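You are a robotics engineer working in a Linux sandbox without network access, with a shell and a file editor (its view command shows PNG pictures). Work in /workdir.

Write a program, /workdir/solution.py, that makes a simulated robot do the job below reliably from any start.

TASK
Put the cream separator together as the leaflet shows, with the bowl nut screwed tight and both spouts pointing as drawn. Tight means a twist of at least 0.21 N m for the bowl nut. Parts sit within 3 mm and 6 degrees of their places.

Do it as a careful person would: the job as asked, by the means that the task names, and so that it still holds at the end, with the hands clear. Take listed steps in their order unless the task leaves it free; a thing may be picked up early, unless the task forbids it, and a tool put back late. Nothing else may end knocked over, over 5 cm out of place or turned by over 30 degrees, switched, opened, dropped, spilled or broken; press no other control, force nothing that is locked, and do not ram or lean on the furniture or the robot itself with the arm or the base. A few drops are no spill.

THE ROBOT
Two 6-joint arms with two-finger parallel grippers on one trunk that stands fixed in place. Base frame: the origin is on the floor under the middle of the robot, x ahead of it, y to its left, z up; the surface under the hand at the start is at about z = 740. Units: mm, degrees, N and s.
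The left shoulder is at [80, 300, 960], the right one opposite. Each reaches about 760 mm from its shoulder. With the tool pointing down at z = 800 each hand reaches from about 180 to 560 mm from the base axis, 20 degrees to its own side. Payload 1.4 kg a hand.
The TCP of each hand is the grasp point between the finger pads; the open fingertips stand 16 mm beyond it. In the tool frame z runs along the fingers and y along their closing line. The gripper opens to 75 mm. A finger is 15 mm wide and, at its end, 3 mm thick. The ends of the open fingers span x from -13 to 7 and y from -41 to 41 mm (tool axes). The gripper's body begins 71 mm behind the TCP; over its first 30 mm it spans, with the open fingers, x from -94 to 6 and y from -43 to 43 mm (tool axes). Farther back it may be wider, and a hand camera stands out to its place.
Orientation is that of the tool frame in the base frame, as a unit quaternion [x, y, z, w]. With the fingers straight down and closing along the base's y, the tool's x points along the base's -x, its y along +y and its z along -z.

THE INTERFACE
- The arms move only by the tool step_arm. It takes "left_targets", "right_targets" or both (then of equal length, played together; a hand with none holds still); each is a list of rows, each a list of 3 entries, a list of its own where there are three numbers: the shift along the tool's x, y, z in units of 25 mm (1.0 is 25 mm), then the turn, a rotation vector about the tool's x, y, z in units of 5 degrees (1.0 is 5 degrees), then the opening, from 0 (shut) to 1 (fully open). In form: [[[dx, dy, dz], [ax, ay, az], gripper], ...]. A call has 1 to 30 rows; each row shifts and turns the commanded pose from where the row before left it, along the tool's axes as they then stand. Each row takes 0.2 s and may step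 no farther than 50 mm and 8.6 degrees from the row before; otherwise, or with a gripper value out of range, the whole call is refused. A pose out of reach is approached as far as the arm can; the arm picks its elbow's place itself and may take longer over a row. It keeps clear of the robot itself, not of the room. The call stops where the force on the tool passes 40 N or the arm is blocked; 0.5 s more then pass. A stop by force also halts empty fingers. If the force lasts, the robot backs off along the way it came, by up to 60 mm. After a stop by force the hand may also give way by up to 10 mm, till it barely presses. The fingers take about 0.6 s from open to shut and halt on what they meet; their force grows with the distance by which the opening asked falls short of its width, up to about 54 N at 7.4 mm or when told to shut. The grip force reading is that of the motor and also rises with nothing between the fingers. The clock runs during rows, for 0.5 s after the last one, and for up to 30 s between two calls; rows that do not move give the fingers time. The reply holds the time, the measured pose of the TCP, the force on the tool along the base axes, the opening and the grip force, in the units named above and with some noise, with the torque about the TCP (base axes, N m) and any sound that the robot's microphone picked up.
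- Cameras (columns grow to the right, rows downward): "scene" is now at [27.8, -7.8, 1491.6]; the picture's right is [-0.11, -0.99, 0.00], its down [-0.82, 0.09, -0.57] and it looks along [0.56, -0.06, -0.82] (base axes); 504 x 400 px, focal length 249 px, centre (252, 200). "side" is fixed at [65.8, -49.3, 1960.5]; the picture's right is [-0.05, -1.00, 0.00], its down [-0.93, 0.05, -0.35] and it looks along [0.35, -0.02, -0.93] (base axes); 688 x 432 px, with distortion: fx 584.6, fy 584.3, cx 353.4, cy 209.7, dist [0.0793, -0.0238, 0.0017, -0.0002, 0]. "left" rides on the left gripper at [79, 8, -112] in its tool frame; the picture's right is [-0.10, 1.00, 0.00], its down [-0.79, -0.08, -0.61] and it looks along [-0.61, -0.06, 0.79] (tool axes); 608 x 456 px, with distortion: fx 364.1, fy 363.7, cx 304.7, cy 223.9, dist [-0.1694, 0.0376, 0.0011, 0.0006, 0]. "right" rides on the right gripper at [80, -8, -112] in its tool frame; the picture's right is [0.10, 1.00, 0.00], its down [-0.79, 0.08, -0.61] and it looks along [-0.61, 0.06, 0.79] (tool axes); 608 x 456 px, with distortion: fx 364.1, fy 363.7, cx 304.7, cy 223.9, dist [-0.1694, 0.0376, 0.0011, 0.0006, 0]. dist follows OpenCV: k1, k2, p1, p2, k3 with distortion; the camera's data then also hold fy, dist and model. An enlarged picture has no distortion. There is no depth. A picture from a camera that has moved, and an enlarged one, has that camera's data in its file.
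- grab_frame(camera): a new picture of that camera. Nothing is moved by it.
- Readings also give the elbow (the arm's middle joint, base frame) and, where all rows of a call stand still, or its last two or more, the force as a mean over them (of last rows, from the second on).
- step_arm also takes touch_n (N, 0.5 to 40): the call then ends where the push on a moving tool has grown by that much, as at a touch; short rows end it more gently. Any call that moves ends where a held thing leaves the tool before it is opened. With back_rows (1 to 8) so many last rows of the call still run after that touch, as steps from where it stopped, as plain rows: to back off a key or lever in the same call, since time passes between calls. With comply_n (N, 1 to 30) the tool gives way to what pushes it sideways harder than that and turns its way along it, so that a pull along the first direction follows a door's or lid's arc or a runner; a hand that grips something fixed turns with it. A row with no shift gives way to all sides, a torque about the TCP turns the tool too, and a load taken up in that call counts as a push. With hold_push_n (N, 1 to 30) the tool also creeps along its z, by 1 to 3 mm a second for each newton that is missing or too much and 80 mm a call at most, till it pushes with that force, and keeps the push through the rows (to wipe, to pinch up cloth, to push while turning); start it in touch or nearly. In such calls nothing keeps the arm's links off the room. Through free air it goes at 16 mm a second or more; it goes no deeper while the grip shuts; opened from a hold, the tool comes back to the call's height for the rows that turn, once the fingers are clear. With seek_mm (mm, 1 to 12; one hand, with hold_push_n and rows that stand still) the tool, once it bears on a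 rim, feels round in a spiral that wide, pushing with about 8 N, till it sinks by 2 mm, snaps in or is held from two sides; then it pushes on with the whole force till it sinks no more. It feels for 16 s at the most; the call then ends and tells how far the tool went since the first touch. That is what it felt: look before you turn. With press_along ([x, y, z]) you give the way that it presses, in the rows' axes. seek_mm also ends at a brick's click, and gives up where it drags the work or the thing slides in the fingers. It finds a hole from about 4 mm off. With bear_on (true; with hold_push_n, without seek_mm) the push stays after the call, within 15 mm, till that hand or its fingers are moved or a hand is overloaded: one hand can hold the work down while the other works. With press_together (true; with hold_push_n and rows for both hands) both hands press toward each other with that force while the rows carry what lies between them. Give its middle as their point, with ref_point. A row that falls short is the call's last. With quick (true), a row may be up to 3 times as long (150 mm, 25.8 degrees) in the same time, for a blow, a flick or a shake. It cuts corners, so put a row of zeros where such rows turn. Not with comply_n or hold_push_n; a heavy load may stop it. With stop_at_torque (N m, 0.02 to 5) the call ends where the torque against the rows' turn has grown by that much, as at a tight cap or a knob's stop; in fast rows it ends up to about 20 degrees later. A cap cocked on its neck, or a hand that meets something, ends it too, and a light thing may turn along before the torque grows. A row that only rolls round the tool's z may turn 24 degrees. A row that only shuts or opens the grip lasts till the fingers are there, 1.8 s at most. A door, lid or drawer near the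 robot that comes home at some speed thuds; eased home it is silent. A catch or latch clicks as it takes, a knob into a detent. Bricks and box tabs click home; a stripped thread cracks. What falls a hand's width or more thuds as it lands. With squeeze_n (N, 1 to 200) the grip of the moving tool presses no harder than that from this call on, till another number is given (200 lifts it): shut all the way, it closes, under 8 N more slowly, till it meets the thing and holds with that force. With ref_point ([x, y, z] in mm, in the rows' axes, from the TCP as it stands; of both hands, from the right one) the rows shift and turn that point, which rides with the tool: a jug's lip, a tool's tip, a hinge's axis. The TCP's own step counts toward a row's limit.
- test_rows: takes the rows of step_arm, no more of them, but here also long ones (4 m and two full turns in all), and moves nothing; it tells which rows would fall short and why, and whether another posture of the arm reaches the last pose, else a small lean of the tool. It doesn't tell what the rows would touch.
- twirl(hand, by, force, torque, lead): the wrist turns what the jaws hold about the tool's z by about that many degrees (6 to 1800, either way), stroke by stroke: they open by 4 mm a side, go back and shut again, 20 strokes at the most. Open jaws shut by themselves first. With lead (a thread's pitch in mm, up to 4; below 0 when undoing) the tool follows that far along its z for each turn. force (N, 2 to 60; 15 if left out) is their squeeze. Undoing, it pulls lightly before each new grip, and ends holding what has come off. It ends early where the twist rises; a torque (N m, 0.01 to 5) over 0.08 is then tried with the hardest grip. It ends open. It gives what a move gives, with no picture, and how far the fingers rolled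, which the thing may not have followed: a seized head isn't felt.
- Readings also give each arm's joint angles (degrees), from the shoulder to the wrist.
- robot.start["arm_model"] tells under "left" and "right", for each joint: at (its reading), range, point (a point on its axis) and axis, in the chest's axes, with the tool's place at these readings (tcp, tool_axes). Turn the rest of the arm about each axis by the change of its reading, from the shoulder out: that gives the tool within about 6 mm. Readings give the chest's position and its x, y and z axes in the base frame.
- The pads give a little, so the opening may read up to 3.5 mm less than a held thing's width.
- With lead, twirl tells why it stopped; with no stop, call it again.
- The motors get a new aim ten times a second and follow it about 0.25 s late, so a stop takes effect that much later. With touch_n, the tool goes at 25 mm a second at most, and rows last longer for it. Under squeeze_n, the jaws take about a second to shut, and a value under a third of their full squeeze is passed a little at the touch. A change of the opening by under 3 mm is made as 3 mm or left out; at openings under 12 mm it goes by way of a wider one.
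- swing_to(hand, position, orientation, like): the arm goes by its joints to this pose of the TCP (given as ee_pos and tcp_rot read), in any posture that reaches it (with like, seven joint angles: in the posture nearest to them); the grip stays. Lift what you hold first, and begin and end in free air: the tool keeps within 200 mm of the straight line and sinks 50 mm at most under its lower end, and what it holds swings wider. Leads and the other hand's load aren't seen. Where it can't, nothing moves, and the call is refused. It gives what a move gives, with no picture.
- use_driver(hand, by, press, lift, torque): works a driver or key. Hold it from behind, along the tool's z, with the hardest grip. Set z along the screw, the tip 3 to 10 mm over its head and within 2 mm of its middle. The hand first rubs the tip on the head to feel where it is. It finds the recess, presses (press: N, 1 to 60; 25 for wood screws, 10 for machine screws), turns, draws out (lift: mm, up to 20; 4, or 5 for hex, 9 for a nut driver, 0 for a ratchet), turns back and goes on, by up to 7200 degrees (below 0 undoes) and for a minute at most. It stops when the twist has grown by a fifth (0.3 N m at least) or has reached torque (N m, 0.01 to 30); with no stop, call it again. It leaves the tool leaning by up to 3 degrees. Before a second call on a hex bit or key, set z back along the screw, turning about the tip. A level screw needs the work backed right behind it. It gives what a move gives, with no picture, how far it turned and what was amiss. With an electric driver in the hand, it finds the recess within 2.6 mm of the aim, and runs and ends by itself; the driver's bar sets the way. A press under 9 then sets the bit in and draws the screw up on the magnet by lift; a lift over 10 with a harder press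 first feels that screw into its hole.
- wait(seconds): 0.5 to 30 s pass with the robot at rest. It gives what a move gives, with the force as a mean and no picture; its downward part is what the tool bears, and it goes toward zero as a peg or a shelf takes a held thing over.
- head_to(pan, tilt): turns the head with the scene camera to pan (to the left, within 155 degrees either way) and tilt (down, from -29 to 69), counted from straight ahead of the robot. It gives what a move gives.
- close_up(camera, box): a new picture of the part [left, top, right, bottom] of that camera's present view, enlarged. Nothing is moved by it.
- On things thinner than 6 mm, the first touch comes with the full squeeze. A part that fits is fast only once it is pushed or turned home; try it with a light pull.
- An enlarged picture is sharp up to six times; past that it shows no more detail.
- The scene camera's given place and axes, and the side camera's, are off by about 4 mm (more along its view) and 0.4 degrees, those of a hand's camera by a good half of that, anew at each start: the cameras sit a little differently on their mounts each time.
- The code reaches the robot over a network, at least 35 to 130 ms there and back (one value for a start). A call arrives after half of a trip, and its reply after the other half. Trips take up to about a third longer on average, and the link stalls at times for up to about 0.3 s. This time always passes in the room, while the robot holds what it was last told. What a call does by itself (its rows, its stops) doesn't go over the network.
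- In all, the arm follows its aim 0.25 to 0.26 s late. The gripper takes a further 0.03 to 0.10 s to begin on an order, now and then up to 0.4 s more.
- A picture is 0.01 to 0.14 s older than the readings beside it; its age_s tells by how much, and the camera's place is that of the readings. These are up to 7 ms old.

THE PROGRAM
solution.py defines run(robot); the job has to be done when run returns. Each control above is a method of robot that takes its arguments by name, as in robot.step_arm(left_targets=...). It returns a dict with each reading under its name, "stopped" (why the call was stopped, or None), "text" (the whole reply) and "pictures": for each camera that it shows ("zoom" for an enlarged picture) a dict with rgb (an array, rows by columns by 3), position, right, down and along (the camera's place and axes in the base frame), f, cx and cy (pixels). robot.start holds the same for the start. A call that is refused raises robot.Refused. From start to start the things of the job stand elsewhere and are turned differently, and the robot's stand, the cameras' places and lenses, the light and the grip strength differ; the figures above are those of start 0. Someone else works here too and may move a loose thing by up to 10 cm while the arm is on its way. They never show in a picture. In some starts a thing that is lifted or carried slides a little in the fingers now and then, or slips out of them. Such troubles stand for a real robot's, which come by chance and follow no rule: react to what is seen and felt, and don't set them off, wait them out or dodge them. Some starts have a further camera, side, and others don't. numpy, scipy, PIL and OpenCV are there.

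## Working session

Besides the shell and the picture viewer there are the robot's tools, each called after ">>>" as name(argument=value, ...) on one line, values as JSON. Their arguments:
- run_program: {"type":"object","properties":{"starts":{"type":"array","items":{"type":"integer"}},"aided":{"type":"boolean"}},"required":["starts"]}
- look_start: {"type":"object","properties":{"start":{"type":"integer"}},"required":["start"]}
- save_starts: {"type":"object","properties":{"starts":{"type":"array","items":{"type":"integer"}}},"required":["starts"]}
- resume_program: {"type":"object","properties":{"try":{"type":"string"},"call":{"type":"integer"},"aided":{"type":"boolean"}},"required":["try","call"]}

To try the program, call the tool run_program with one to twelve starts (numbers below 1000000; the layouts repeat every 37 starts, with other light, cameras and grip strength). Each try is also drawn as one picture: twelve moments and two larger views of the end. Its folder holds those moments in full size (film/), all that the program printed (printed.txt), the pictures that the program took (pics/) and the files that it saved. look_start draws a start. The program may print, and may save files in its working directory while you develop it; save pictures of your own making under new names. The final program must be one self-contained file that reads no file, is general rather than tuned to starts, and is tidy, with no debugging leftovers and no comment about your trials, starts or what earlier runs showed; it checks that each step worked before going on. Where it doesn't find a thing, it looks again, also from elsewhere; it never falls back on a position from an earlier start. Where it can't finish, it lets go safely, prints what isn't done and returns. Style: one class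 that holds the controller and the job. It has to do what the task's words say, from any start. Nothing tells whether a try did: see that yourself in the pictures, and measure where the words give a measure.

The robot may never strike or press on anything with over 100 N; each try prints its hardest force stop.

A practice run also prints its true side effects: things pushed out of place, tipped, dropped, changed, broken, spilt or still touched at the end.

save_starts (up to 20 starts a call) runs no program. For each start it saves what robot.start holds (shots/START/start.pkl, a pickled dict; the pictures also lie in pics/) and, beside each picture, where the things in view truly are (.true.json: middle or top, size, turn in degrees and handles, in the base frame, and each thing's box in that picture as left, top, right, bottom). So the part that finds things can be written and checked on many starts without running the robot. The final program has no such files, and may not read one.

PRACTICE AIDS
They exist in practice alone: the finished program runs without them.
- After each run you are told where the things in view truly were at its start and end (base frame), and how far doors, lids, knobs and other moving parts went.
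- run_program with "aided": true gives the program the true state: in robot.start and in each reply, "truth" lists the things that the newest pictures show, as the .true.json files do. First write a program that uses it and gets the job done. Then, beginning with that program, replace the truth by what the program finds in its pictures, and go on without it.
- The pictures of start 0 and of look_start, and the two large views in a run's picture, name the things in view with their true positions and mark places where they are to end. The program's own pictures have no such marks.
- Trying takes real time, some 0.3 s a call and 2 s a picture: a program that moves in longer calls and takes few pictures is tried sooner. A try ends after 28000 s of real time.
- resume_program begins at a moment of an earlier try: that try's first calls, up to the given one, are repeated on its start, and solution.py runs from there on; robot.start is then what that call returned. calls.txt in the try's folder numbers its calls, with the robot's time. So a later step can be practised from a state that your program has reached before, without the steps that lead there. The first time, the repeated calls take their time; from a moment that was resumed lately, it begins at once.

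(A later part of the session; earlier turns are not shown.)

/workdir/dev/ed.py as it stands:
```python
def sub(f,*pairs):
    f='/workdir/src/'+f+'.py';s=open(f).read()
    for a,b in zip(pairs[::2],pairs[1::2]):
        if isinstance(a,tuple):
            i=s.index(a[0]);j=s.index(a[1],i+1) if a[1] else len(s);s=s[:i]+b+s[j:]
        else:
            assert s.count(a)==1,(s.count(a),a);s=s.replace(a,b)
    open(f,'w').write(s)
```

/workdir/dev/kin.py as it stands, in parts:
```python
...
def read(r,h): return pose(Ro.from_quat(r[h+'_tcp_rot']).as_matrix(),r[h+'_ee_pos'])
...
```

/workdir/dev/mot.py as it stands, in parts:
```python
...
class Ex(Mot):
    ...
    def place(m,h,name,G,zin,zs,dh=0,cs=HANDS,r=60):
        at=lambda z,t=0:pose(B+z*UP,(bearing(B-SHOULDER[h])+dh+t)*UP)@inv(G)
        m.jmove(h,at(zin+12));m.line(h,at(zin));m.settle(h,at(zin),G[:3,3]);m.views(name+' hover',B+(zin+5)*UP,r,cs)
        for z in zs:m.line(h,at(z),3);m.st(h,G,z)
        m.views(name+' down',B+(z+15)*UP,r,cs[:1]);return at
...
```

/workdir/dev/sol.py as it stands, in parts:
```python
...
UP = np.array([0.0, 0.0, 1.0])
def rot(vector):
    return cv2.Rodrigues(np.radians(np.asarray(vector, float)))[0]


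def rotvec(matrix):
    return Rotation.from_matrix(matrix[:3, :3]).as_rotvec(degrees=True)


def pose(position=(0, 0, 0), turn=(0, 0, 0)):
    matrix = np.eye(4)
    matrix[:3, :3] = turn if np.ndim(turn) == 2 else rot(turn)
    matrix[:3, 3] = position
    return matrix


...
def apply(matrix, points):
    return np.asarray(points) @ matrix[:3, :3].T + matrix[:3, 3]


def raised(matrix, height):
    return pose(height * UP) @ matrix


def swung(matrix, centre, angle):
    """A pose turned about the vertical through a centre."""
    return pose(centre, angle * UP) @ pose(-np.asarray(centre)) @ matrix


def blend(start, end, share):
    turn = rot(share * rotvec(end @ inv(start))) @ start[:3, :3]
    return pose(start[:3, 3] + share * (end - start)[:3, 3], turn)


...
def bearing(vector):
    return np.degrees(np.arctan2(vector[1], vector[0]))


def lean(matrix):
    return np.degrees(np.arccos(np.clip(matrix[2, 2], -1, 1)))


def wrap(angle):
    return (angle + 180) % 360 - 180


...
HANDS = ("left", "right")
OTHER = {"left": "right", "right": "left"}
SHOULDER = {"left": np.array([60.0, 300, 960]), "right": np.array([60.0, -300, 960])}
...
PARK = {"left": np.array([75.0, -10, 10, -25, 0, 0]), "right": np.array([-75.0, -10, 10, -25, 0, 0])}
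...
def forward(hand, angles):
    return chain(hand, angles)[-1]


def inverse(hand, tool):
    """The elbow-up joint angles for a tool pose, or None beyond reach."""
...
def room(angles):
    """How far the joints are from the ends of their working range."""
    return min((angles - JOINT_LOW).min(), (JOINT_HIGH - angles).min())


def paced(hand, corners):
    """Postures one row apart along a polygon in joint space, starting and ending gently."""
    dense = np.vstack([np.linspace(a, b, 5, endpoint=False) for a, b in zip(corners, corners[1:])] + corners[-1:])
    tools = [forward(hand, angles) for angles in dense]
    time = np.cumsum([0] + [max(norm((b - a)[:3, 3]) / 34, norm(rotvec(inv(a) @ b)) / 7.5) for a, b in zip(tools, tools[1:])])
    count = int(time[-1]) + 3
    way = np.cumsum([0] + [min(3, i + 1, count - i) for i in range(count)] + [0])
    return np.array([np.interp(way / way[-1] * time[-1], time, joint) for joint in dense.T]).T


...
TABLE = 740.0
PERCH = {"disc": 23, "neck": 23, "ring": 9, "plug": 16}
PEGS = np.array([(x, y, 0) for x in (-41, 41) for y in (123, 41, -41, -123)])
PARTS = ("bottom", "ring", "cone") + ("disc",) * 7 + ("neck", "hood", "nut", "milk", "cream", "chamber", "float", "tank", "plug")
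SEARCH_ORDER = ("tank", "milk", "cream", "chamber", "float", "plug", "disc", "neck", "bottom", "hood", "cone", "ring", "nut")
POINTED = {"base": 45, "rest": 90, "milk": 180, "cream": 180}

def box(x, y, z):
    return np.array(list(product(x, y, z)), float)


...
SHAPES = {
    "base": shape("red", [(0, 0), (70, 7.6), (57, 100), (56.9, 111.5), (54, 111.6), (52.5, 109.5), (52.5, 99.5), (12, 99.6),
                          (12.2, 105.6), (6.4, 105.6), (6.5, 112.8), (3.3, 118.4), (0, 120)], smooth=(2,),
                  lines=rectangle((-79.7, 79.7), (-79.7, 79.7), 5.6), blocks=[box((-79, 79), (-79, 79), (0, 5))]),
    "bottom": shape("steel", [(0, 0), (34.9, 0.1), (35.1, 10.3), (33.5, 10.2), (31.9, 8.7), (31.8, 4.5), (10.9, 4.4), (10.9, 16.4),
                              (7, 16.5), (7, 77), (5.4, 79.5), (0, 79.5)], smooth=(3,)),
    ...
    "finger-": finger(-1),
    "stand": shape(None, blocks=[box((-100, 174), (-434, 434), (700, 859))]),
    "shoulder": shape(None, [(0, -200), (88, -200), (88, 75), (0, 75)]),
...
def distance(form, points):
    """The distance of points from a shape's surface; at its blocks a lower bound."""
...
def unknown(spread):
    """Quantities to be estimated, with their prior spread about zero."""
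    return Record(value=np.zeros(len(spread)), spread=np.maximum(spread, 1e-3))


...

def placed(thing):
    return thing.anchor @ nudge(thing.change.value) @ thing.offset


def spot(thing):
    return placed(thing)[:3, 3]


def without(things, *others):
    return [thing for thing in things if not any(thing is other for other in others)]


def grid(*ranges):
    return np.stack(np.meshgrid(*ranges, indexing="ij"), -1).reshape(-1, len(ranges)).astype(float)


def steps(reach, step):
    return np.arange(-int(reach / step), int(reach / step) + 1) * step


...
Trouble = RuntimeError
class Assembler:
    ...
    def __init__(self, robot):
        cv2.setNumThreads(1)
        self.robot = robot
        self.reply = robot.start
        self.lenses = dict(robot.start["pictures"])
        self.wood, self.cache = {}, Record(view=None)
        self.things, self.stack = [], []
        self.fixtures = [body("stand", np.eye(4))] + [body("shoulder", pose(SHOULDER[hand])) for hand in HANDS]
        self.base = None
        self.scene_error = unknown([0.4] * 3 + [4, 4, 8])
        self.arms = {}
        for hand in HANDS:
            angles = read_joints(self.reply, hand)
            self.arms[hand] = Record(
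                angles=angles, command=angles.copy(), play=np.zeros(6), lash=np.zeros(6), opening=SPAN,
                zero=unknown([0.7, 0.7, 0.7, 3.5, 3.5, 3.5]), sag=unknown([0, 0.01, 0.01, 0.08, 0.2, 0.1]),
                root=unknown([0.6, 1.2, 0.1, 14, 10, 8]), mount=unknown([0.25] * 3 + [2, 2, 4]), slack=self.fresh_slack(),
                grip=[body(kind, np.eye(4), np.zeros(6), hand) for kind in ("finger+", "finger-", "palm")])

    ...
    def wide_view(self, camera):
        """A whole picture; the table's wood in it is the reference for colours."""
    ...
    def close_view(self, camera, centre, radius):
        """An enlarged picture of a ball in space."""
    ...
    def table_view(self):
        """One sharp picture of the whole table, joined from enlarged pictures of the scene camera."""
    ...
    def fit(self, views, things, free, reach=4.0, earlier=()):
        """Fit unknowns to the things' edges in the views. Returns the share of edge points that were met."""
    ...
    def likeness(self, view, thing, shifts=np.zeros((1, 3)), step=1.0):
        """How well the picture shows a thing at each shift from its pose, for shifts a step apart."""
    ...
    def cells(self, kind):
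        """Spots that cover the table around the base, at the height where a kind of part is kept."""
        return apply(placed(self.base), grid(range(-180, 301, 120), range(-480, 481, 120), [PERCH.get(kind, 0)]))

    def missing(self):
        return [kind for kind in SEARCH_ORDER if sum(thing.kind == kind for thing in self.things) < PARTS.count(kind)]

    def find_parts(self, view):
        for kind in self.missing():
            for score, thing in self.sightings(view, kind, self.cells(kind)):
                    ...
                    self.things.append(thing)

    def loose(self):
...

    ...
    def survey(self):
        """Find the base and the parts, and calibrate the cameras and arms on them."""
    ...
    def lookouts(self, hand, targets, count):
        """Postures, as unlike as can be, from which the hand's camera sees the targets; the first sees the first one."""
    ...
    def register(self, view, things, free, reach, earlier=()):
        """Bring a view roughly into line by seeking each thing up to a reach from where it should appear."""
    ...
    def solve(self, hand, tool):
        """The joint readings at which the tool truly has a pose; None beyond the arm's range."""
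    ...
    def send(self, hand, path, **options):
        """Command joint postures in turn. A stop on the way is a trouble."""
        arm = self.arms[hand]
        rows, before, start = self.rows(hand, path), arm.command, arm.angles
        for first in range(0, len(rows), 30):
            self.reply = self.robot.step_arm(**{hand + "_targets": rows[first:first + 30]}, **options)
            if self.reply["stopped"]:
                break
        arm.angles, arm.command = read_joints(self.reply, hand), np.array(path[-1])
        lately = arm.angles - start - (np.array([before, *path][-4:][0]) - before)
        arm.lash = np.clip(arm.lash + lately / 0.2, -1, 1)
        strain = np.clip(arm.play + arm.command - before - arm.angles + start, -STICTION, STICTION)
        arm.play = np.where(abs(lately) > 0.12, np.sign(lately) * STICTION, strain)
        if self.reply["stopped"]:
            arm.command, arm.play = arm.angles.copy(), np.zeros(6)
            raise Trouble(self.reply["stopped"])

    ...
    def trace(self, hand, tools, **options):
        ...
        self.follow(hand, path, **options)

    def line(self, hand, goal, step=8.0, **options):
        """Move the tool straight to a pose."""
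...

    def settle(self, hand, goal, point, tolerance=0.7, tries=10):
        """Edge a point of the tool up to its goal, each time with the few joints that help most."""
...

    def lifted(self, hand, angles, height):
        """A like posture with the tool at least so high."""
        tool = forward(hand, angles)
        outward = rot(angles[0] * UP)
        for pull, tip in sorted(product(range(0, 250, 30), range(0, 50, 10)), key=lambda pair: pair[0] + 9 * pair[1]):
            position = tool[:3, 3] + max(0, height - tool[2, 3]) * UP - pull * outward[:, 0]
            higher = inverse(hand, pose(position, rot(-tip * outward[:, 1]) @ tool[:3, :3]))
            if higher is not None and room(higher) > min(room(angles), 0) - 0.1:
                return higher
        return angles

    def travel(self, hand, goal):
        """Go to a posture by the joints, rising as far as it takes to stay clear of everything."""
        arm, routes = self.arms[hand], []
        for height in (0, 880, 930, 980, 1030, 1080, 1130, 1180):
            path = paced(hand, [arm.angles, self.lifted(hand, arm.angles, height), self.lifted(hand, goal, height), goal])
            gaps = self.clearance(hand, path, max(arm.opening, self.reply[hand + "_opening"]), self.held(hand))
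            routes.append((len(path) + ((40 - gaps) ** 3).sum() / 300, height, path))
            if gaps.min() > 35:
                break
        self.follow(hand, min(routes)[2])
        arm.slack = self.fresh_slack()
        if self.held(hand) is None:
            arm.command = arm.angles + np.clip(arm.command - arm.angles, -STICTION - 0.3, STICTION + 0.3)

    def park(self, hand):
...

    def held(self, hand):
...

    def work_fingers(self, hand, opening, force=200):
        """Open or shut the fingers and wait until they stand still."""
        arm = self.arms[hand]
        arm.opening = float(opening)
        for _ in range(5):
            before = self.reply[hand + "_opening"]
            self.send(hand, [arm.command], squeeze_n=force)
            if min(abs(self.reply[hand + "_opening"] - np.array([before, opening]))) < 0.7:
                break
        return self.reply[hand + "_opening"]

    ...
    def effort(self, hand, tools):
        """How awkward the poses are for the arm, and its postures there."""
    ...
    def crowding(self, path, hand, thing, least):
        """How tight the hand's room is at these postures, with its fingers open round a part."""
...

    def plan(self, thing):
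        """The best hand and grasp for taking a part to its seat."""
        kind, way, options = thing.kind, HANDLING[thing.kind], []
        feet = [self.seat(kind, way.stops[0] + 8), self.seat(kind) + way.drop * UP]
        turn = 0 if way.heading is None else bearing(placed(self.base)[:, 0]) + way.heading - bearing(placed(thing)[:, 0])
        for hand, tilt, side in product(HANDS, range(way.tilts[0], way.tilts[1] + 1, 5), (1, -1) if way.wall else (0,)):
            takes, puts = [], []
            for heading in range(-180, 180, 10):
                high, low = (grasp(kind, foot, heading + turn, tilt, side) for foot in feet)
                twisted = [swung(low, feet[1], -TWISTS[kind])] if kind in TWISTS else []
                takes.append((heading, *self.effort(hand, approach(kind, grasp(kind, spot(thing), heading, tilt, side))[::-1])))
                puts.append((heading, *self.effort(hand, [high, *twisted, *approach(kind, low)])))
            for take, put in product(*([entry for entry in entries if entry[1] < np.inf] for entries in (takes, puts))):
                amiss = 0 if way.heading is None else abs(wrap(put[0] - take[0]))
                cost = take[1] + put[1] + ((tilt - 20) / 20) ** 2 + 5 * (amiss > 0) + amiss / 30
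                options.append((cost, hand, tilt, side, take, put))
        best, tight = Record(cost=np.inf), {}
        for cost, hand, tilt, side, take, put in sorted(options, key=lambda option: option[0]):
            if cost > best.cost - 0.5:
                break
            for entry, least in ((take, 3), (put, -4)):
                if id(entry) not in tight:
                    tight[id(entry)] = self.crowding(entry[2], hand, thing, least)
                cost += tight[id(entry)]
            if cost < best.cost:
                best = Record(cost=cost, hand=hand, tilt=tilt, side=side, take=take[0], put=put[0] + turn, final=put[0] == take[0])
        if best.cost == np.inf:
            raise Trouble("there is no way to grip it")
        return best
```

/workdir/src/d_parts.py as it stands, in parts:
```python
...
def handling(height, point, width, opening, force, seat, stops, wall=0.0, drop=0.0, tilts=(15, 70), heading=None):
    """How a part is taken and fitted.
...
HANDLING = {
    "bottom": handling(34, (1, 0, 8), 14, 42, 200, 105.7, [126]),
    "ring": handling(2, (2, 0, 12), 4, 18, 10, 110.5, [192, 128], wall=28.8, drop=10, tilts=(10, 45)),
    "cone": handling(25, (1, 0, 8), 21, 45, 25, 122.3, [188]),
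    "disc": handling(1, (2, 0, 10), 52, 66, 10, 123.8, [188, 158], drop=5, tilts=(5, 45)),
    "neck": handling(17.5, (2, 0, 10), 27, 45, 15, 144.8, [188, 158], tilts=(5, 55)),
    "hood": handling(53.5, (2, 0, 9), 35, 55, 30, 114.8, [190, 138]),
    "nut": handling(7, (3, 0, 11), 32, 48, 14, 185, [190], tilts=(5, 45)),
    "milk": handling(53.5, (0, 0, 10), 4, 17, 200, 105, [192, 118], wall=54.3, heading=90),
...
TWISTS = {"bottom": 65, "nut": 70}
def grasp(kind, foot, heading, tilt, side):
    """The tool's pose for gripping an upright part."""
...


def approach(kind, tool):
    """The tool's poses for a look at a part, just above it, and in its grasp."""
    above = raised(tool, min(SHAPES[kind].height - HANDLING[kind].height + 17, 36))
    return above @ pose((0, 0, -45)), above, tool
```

```bash
cd /workdir/dev; python - <<'E'
from ed import *
sub('c_pics',('    "red":','}\n'),'''    "red": ((-0.85, 0.68, 0.17), (0.9, 0.37, 0.35)),
    "orange": ((-0.2, 0.36, 0.4), (0.7, 0.24, 0.45)),
    "yellow": ((-0.3, 0.0, 0.42), (0.8, 0.14, 0.33)),
    "brass": ((-0.45, 0.12, 0.7), (1.0, 0.27, 0.55)),
    "green": ((-0.55, -0.48, -0.17), (0.8, 0.33, 0.33)),
    "blue": ((-0.7, -0.42, -0.78), (1.1, 0.33, 0.45)),
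    "white": ((0.15, -0.11, -0.29), (0.75, 0.13, 0.22)),
    "steel": ((0.0, -0.13, -0.32), (1.0, 0.16, 0.29)),
    "black": ((-1.5, 0.0, -0.05), (0.95, 0.3, 0.5)),
''','def placed(thing)','''def set_down(thing, place, spread=(0, 0, 0, 0, 0, 0)):
    thing.anchor, thing.change, thing.offset, thing.hand = place, unknown(spread), np.eye(4), None


def placed(thing)''')
sub('b_shapes','"base": 45,','"base": 16,','box((-100, 174), (-434, 434), (700, 859))','box((-100, 169), (-429, 429), (700, 854))')
sub('d_parts','handling(7, (3, 0, 11)','handling(7.5, (3, 0, 11)',('def approach(',None),'''def approach(kind, tool, steep=False):
    """The tool's poses for a look at a part, just above it, and in its grasp."""
    above = raised(tool, min(SHAPES[kind].height - HANDLING[kind].height + 17, 36))
    return raised(above, 25) if steep else above @ pose((0, 0, -45)), above, tool
''')
sub('e_see','        self.base = None\n','        self.base = None\n        self.tried = []\n')
sub('g_move','''            raise Trouble(self.reply["stopped"])''','''            if "left the tool" in self.reply["stopped"]:
                self.forget(self.held(hand))
            raise Trouble(self.reply["stopped"])''','''    def work_fingers''','''    def forget(self, thing):
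        self.things, self.stack = without(self.things, thing), without(self.stack, thing)

    def work_fingers''','''        arm, routes = self.arms[hand], []
''','''        if goal is None:
            raise Trouble("a pose is out of reach")
        arm, routes = self.arms[hand], []
''','''        for height in (0, 880, 930, 980, 1030, 1080, 1130, 1180):
            path = paced(hand, [arm.angles, self.lifted(hand, arm.angles, height), self.lifted(hand, goal, height), goal])''','''        for stiffness, height in product((9, 0.5), (0, 880, 930, 980, 1030, 1080, 1130, 1180)):
            path = paced(hand, [arm.angles, *(lifted(hand, end, height, stiffness) for end in (arm.angles, goal)), goal])''','/ 300, height, path))','/ 300, len(routes), path))',
('    def lifted(','    def travel('),'')
sub('a_geo','def paced(','''def lifted(hand, angles, height, stiffness):
    """A like posture with the tool at least so high, drawn in or, the less the stiffer, tipped up as needed."""
    tool, outward = forward(hand, angles), rot(angles[0] * UP)
    for pull, tip in sorted(product(range(0, 250, 30), range(0, 50, 8)), key=lambda pair: pair[0] + stiffness * pair[1]):
        position = tool[:3, 3] + max(0, height - tool[2, 3]) * UP - pull * outward[:, 0]
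        higher = inverse(hand, pose(position, rot(-tip * outward[:, 1]) @ tool[:3, :3]))
        if higher is not None and room(higher) > min(room(angles), 0) - 0.1:
            return higher
    return angles


def paced(''')
sub('h_plan',('    def plan(self',None),'''    def grasps(self, thing, feet, fitting, cramped):
        """The grasps that reach a part where it stands and at two further feet, with their costs so far."""
        kind, way = thing.kind, HANDLING[thing.kind]
        aimed = fitting and way.heading is not None
        turn = aimed and bearing(placed(self.base)[:, 0]) + way.heading - bearing(placed(thing)[:, 0])
        tilts = range(way.tilts[0] if fitting else -15, way.tilts[1] + 1, 5)
        for hand, tilt, side in product(HANDS, tilts, (1, -1) if way.wall else (0,)):
            takes, puts = [], []
            for heading in range(-180, 180, 5 if cramped else 10):
                high, low = (grasp(kind, foot, heading + turn, tilt, side) for foot in feet)
                twisted = [swung(low, feet[1], -TWISTS[kind])] if fitting and kind in TWISTS else []
                puts.append((heading, *self.effort(hand, [high, *twisted, *approach(kind, low)])))
                takes.append((heading, *self.effort(hand, approach(kind, grasp(kind, spot(thing), heading, tilt, side), cramped))))
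            for take, put in product(*([entry for entry in entries if entry[1] < np.inf] for entries in (takes, puts))):
                amiss = aimed and abs(wrap(put[0] - take[0]))
                stale = sum((old.hand, old.side) == (hand, side) and abs(old.heading - take[0]) < 25 for old in self.tried)
                yield Record(cost=take[1] + put[1] + ((tilt - 20) / 20) ** 2 + 5 * (amiss > 0) + amiss / 30 + 1.5 * stale,
                             hand=hand, tilt=tilt, side=side, heading=take[0], turn=turn + put[0] - take[0], paths=(take[2], put[2]))

    def best_grasp(self, thing, foot=None):
        """The best way to take a part to its seat, or else to a foot where it can be gripped anew."""
        way, fitting = HANDLING[thing.kind], foot is None
        feet = [self.seat(thing.kind, way.stops[0] + 10), self.seat(thing.kind) + way.drop * UP] if fitting else [foot + 40 * UP, foot]
        for cramped in (False, True):
            best, tight = Record(cost=np.inf), {}
            for option in sorted(self.grasps(thing, feet, fitting, cramped), key=lambda option: option.cost):
                if option.cost > best.cost - 0.5:
                    break
                for path, least in zip(option.paths, (1.5 if cramped else 3, -4 if fitting else 3)):
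                    if id(path) not in tight:
                        tight[id(path)] = self.crowding(path, option.hand, thing, least)
                    option.cost += tight[id(path)]
                best = min(best, option, key=lambda option: option.cost)
            if best.cost < np.inf:
                best.place = pose(feet[1], (bearing(placed(thing)[:, 0]) + best.turn) * UP)
                best.fitting, best.cramped = fitting, cramped
                return best
        return None

    def free_spots(self, thing):
        """Empty pegs for a disc and bare table for other parts, the handiest first."""
        if thing.kind in ("disc", "neck"):
            spots = [foot for rack in self.things if rack.kind == "rack" for foot in apply(placed(rack), PEGS + PERCH["disc"] * UP)]
            others, margin = self.loose(), 5
        else:
            spots = apply(placed(self.base), grid(range(-140, 141, 40), range(-400, 401, 40), [0]))
            others, margin = without(self.things, thing), 50
        spots = [foot for foot in spots if all(
            distance(other.form, apply(inv(placed(other)), [foot + 10 * UP])) > thing.form.radius + margin for other in others)]
        return sorted(spots, key=lambda foot: norm(abs(foot[:2]) - (440, 230)) + 0.3 * norm(foot - spot(thing)))

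    def plan(self, thing):
        plan = self.best_grasp(thing)
        for foot in [] if plan else self.free_spots(thing)[:5]:
            known = thing.anchor
            thing.anchor = pose(foot - spot(thing)) @ known
            onward, thing.anchor = self.best_grasp(thing), known
            plan = onward and self.best_grasp(thing, foot)
            if plan:
                break
        if not plan:
            raise Trouble("there is no way to grip it")
        return plan
''')
E
cat > ../src/j_job.py <<'E'

    # -------------------------------------------------------------- measuring near by

    def where(self, thing):
        return self.tool(thing.hand) @ placed(thing) if thing.hand else placed(thing)

    def near_view(self, hand, thing, margin):
        return self.close_view(hand, apply(self.where(thing), thing.form.middle), thing.form.bound + margin)

    def confirm(self, view, thing):
        if self.likeness(view, thing)[0] < 0.1:
            self.forget(thing)
            raise Trouble("it is not where it was expected")

    def on_axis(self, thing):
        foot = self.where(thing)[:3, 3] - spot(self.base)
        return norm(foot[:2]) < 12 and foot[2] > 95

    def measure_loose(self, hand, thing):
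        view = self.near_view(hand, thing, 30)
        shifts = grid(steps(24, 2), steps(24, 2), [0])
        shift = shifts[self.likeness(view, thing, shifts, 2.5).argmax()]
        set_down(thing, pose(shift) @ placed(thing), (0, 0, 3 * (thing.kind in POINTED), 3, 3, 0.5))
        self.fit([view], [thing], [thing.change, self.arms[hand].slack], 3)
        self.confirm(view, thing)
        if norm(shift) > 9:
            raise Trouble("it has been moved")

    def measure_held(self, thing):
        view = self.near_view(thing.hand, thing, 12)
        self.register(view, [thing], [thing.change], 9)
        self.fit([view], [thing], [thing.change], 3)
        self.confirm(view, thing)

    def measure_stack(self, hand):
        """Correct the arm's reading of its pose by the sight of what is assembled."""
        top = max(spot(thing)[2] + thing.form.height for thing in self.stack)
        view = self.close_view(hand, np.r_[spot(self.base)[:2], top - 30], max(72, self.stack[-1].form.radius + 25))
        marks = [thing for thing in self.stack if thing.kind not in ("ring", "disc", "float") or thing is self.stack[-1]]
        self.register(view, marks, [self.arms[hand].slack], 8)
        self.fit([view], marks, [self.arms[hand].slack], 2)

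    def measure_fitted(self, hand, thing):
        """Find a part along the stack's axis. Returns its offset from its seat."""
        self.forget(thing)
        self.measure_stack(hand)
        self.things.append(thing)
        view, seat = self.near_view(hand, thing, 22), self.seat(thing.kind)
        turn, shifts, finds = bearing(placed(thing)[:, 0]) * UP, grid(steps(3, 1.5), steps(3, 1.5), range(-5, 5)), []
        for height in np.arange(-10 * (thing.kind == "nut"), TABLE + HANDLING[thing.kind].stops[0] - seat[2], 10):
            set_down(thing, pose(seat + height * UP, turn))
            scores = self.likeness(view, thing, shifts, 1.5)
            finds.append((scores.max(), height, spot(thing) + shifts[scores.argmax()]))
        set_down(thing, pose(max(finds)[2], turn), (2, 2, 4 * (thing.kind in POINTED), 2, 2, 2))
        self.fit([view], [thing], [thing.change], 3)
        self.confirm(view, thing)
        return spot(thing) - seat

    # -------------------------------------------------------------- handling

    def pick(self, thing, plan):
        hand, way = plan.hand, HANDLING[thing.kind]

        def poses():
            return approach(thing.kind, grasp(thing.kind, spot(thing), plan.heading, plan.tilt, plan.side), plan.cramped)

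        self.park(OTHER[hand])
        self.arms[hand].opening = way.opening
        self.travel(hand, self.solve(hand, poses()[0]))
        (self.measure_fitted if self.on_axis(thing) else self.measure_loose)(hand, thing)
        self.tried.append(plan)
        for goal, step, tolerance in zip(poses()[1:], (10, 6), (1.3, 0.8)):
            self.line(hand, goal, step)
            self.settle(hand, goal, way.point, tolerance, 6)
        if not max(0.4, way.width - 5) < self.work_fingers(hand, 0, way.force) < way.width + 4:
            raise Trouble("the fingers missed it")
        relative = inv(self.tool(hand)) @ placed(thing)
        relative[1, 3] -= apply(relative, way.height * UP)[1] + plan.side * way.wall
        thing.anchor, thing.offset = pose(way.point), inv(pose(way.point)) @ relative
        thing.change, thing.hand = unknown((1.5, 4, 1.5, 2, 1, 2)), hand
        self.line(hand, poses_above := raised(self.tool(hand), 28), 5)
        self.measure_held(thing)

    def carry(self, thing, place, step=8.0):
        """Move a held part straight to a pose."""
        start = self.where(thing)
        count = int(max(norm((place - start)[:3, 3]) / step, norm(rotvec(place @ inv(start))) / 5)) + 1
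        self.trace(thing.hand, [blend(start, place, share) @ inv(placed(thing)) for share in np.linspace(0, 1, count + 1)])

    def align(self, thing, place):
        """Bring a held part to a pose over the stack, looking again until it is there."""
        for _ in range(3):
            self.measure_held(thing)
            self.measure_stack(thing.hand)
            error = place @ inv(self.where(thing)), (place - self.where(thing))[:3, 3]
            if norm(error[1]) > 4:
                self.carry(thing, place, 5)
            self.settle(thing.hand, place @ inv(placed(thing)), apply(placed(thing), 5 * UP))
            if lean(error[0]) < 4 and norm(error[1][:2]) < 8:
                return

    def lower(self, thing, place):
        """Lower a held part until it is home, turning or circling it gently where it hangs."""
        arm, slack = self.arms[thing.hand], 1.5 + 0.5 * HANDLING[thing.kind].drop
        unloaded = arm.command - arm.angles - arm.play
        self.carry(thing, raised(place, -1.5), 4)
        for turn in range(9 if thing.kind == "bottom" else 5):
            start = self.where(thing)
            if (start - place)[2, 3] < slack:
                break
            if thing.kind == "bottom" and turn and (start - place)[2, 3] > 4.5:
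                way = [swung(raised(start, -0.3 * k), start[:3, 3], -4 * k) for k in (1, 2)]
            else:
                radius = min(turn, 4) * (1.2 if thing.form.radius > 50 else 0.6)
                way = [pose(rot(60 * k * UP)[0] * radius * (k < 7) - 3 * UP) @ start for k in range(0 if turn else 7, 8)]
            self.trace(thing.hand, [part @ inv(placed(thing)) for part in [start] + way])
        gap = (self.where(thing) - place)[2, 3]
        self.send(thing.hand, [arm.angles + unloaded + 0.5 * arm.play])
        return gap < slack + 1

    def let_go(self, thing):
        """Open the fingers and draw the hand back to where it sees the part."""
        hand = thing.hand
        set_down(thing, self.where(thing))
        self.work_fingers(hand, 14 if thing.kind == "ring" else HANDLING[thing.kind].opening)
        self.withdraw(hand, thing.kind)

    def withdraw(self, hand, kind):
        for goal in approach(kind, self.tool(hand))[1::-1]:
            if self.solve(hand, goal) is not None:
                self.line(hand, goal, 9)

    def put(self, thing, plan):
        """Take a held part to its seat, or to the spot where it is to be gripped anew."""
        hand = thing.hand
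        stops = [TABLE + stop - plan.place[2, 3] for stop in HANDLING[thing.kind].stops] if plan.fitting else [28]
        stops = [raised(plan.place, height) for height in stops]
        if self.on_axis(thing) and plan.fitting:
            stops = stops[-1:] if self.where(thing)[2, 3] < stops[0][2, 3] - 10 else stops
            self.carry(thing, stops[0])
        else:
            self.travel(hand, self.solve(hand, raised(stops[0], 10) @ inv(placed(thing))))
        if not plan.fitting:
            self.settle(hand, stops[0] @ inv(placed(thing)), spot(thing))
            self.lower(thing, plan.place)
            self.let_go(thing)
            set_down(thing, plan.place)
            return
        self.align(thing, stops[0])
        for attempt in range(3):
            if attempt or len(stops) > 1:
                self.carry(thing, stops[-1], 6)
                self.align(thing, stops[-1])
            if self.lower(thing, plan.place):
                break
        if thing.kind == "nut":
            self.screw_down(thing, plan.tilt)
        else:
            self.let_go(thing)
            self.accept(hand, thing)

    def accept(self, hand, thing):
        """Count a part as fitted if it is seen in its place."""
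        offset, heading = self.measure_fitted(hand, thing), HANDLING[thing.kind].heading
        turn = bearing(placed(thing)[:, 0])
        aimed = heading is None or abs(wrap(turn - heading - bearing(placed(self.base)[:, 0]))) < 3.5
        if aimed and norm(offset[:2]) < 2.5 and abs(offset[2]) < 2.5 and lean(placed(thing)) < 4:
            set_down(thing, pose(self.seat(thing.kind), turn * UP))
            self.stack.append(thing)

    # -------------------------------------------------------------- the nut

    def sweep_range(self, hand, tilt):
        """The headings, first to last, through which a hand can turn the nut without a break."""
        def feasible(heading):
            tools = [grasp("nut", self.seat("nut", height), heading, tilt, 0) for height in (172, 190)]
            return self.effort(hand, tools)[0] < np.inf

        middle, runs = bearing(spot(self.base) - SHOULDER[hand]), [[]]
        for heading in middle - steps(100, 5):
            runs = runs[:-1] + [runs[-1] + [heading]] if feasible(heading) else runs + [[]]
        return max(runs, key=len)

    def sweep(self, hand, end, sink=0.0):
        """Swing the hand about the stack's axis to a heading, sinking by so much for each degree."""
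        start = self.tool(hand)
        angle = wrap(end - self.arms[hand].angles[0]) - wrap(bearing(start[:, 1]) - 90 - self.arms[hand].angles[0])
        turns = np.linspace(0, angle, int(abs(angle) / 7) + 2)
        self.trace(hand, [raised(swung(start, spot(self.base), turn), -sink * abs(turn)) for turn in turns])
        return self.reply[hand + "_ft_torque"][2]

    def screw_down(self, nut, tilt):
        hand, way = nut.hand, HANDLING["nut"]
        self.sweep(hand, self.sweep_range(hand, tilt)[-2], PITCH / 360)
        set_down(nut, self.where(nut))
        self.work_fingers(hand, way.opening)
        tilt = max(range(10, 46, 5), key=lambda tilt: len(self.sweep_range(hand, tilt)) - tilt / 6)
        headings, twist = self.sweep_range(hand, tilt)[1:-1], 0
        for stroke in range(60):
            if stroke:
                self.sweep(hand, headings[0])
            else:
                self.line(hand, grasp("nut", spot(nut), np.mean(headings), tilt, 0))
                self.line(hand, grasp("nut", spot(nut), headings[0], tilt, 0))
            height = way.seat + self.measure_fitted(hand, nut)[2]
            self.settle(hand, grasp("nut", self.seat("nut", height), headings[0], tilt, 0), way.point, 1.1, 5)
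            if twist > 0.18 and height < 176 and self.tighten(hand):
                self.withdraw(hand, "nut")
                self.stack.append(nut)
                return
            self.work_fingers(hand, 0, way.force)
            twist = self.sweep(hand, headings[-1], PITCH / 360)
            self.work_fingers(hand, way.opening)
        raise Trouble("it does not come tight")

    def tighten(self, hand):
        """Turn the nut in small steps with a firm grip until it resists enough."""
        arm = self.arms[hand]
        self.work_fingers(hand, 0, 30)
        unloaded, twists = arm.command - arm.angles, [0, 0]
        while len(twists) < 25 and min(twists[-2:]) < 0.42:
            start = self.tool(hand)
            self.trace(hand, [start, swung(start, spot(self.base), -1.5)])
            twists.append(self.reply[hand + "_ft_torque"][2])
        self.send(hand, [arm.angles + unloaded])
        self.work_fingers(hand, HANDLING["nut"].opening)
        return min(twists[-2:]) >= 0.42

    # -------------------------------------------------------------- the job

    def search(self, kind):
        """Look for a part all over the table, first with the head, then with the hands."""
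        for hand in HANDS:
            self.park(hand)
        self.find_parts(self.table_view())
        for hand in HANDS[::-1]:
            for angles in self.lookouts(hand, self.cells(kind), 8) if kind in self.missing() else ():
                if kind in self.missing():
                    self.travel(hand, angles)
                    self.find_parts(self.wide_view(hand))
            self.park(hand)

    def recover(self, kind):
        """After a trouble, bring the hands into free air."""
        for hand, arm in self.arms.items():
            if abs(arm.angles - PARK[hand]).max() > 6:
                if not self.held(hand):
                    self.work_fingers(hand, HANDLING[kind].opening)
                self.line(hand, raised(self.tool(hand), 20))

    def install(self, kind):
        """Fit the next part of a kind, trying anew after each trouble."""
        count, self.tried, trouble, plan = len(self.stack), [], None, None
        for _ in range(8):
            try:
                if trouble:
                    trouble = None
                    self.recover(kind)
                thing = plan and self.held(plan.hand)
                if not thing:
                    if kind in self.missing():
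                        self.search(kind)
                    found = [thing for thing in self.loose() if thing.kind == kind]
                    if not found:
                        raise Trouble("it is not to be found")
                    thing = max(found, key=lambda thing: (self.on_axis(thing), spot(thing)[0]))
                    plan = self.plan(thing)
                    self.pick(thing, plan)
                self.put(thing, plan)
            except (Trouble, self.robot.Refused) as error:
                trouble = error
            if len(self.stack) > count:
                return
        raise Trouble(f"{kind}: {trouble or 'it does not sit in its place'}")

    def assemble(self):
        self.survey()
        for kind in PARTS:
            self.install(kind)
        for hand in HANDS:
            self.park(hand)
E
sed -i 's/^TWISTS = .*/&\nPITCH = 2.0/' ../src/d_parts.py; sed -i 's/poses_above := //' ../src/j_job.py
python - <<'E'
s=open('feas.py').read();s=s[:s.index("        t=max(")]+'''        t=max((t for t in A.loose() if t.kind==kind),key=lambda t:spot(t)[0])
        for k in range(3):
            try:p=A.plan(t)
            except Trouble:o.append(kind.upper()+'!');set_down(t,pose(A.seat(kind)));break
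            if p.cost>9 or k or p.cramped or not p.fitting:o.append('%s %s%d %.0f%s%s'%(kind,p.hand[0],p.tilt,p.cost,' cr'*p.cramped,' relay'*(not p.fitting)))
            set_down(t,raised(p.place,-HANDLING[kind].drop*p.fitting));h=HANDLING[kind].heading
            if p.fitting and (h is None or abs(wrap(bearing(p.place[:,0])-h-bearing(placed(A.base)[:,0])))<2):break
        A.stack.append(t)
    print(s,'%.0fs'%(time.time()-t0),', '.join(o),flush=True)
''';open('feas.py','w').write(s)
E
python feas.py '(4,6,9,2,8)' > /tmp/a & sleep 1; python feas.py '(16,10,11,27,22)'; wait; cat /tmp/a
```

```text
16 13s cream l35 9, cream r30 1
10 14s 
11 13s 
27 13s milk l30 10, milk l35 3
22 15s ring r25 9, milk l30 10, milk r25 2
4 22s ring r20 10, disc r-10 8 relay, disc l30 2, disc r-15 10 relay, disc l30 2
6 16s disc r40 7 cr
9 14s disc r40 7 cr
2 12s 
8 15s milk l55 10, milk r25 1, cream r40 9, cream r25 1
```

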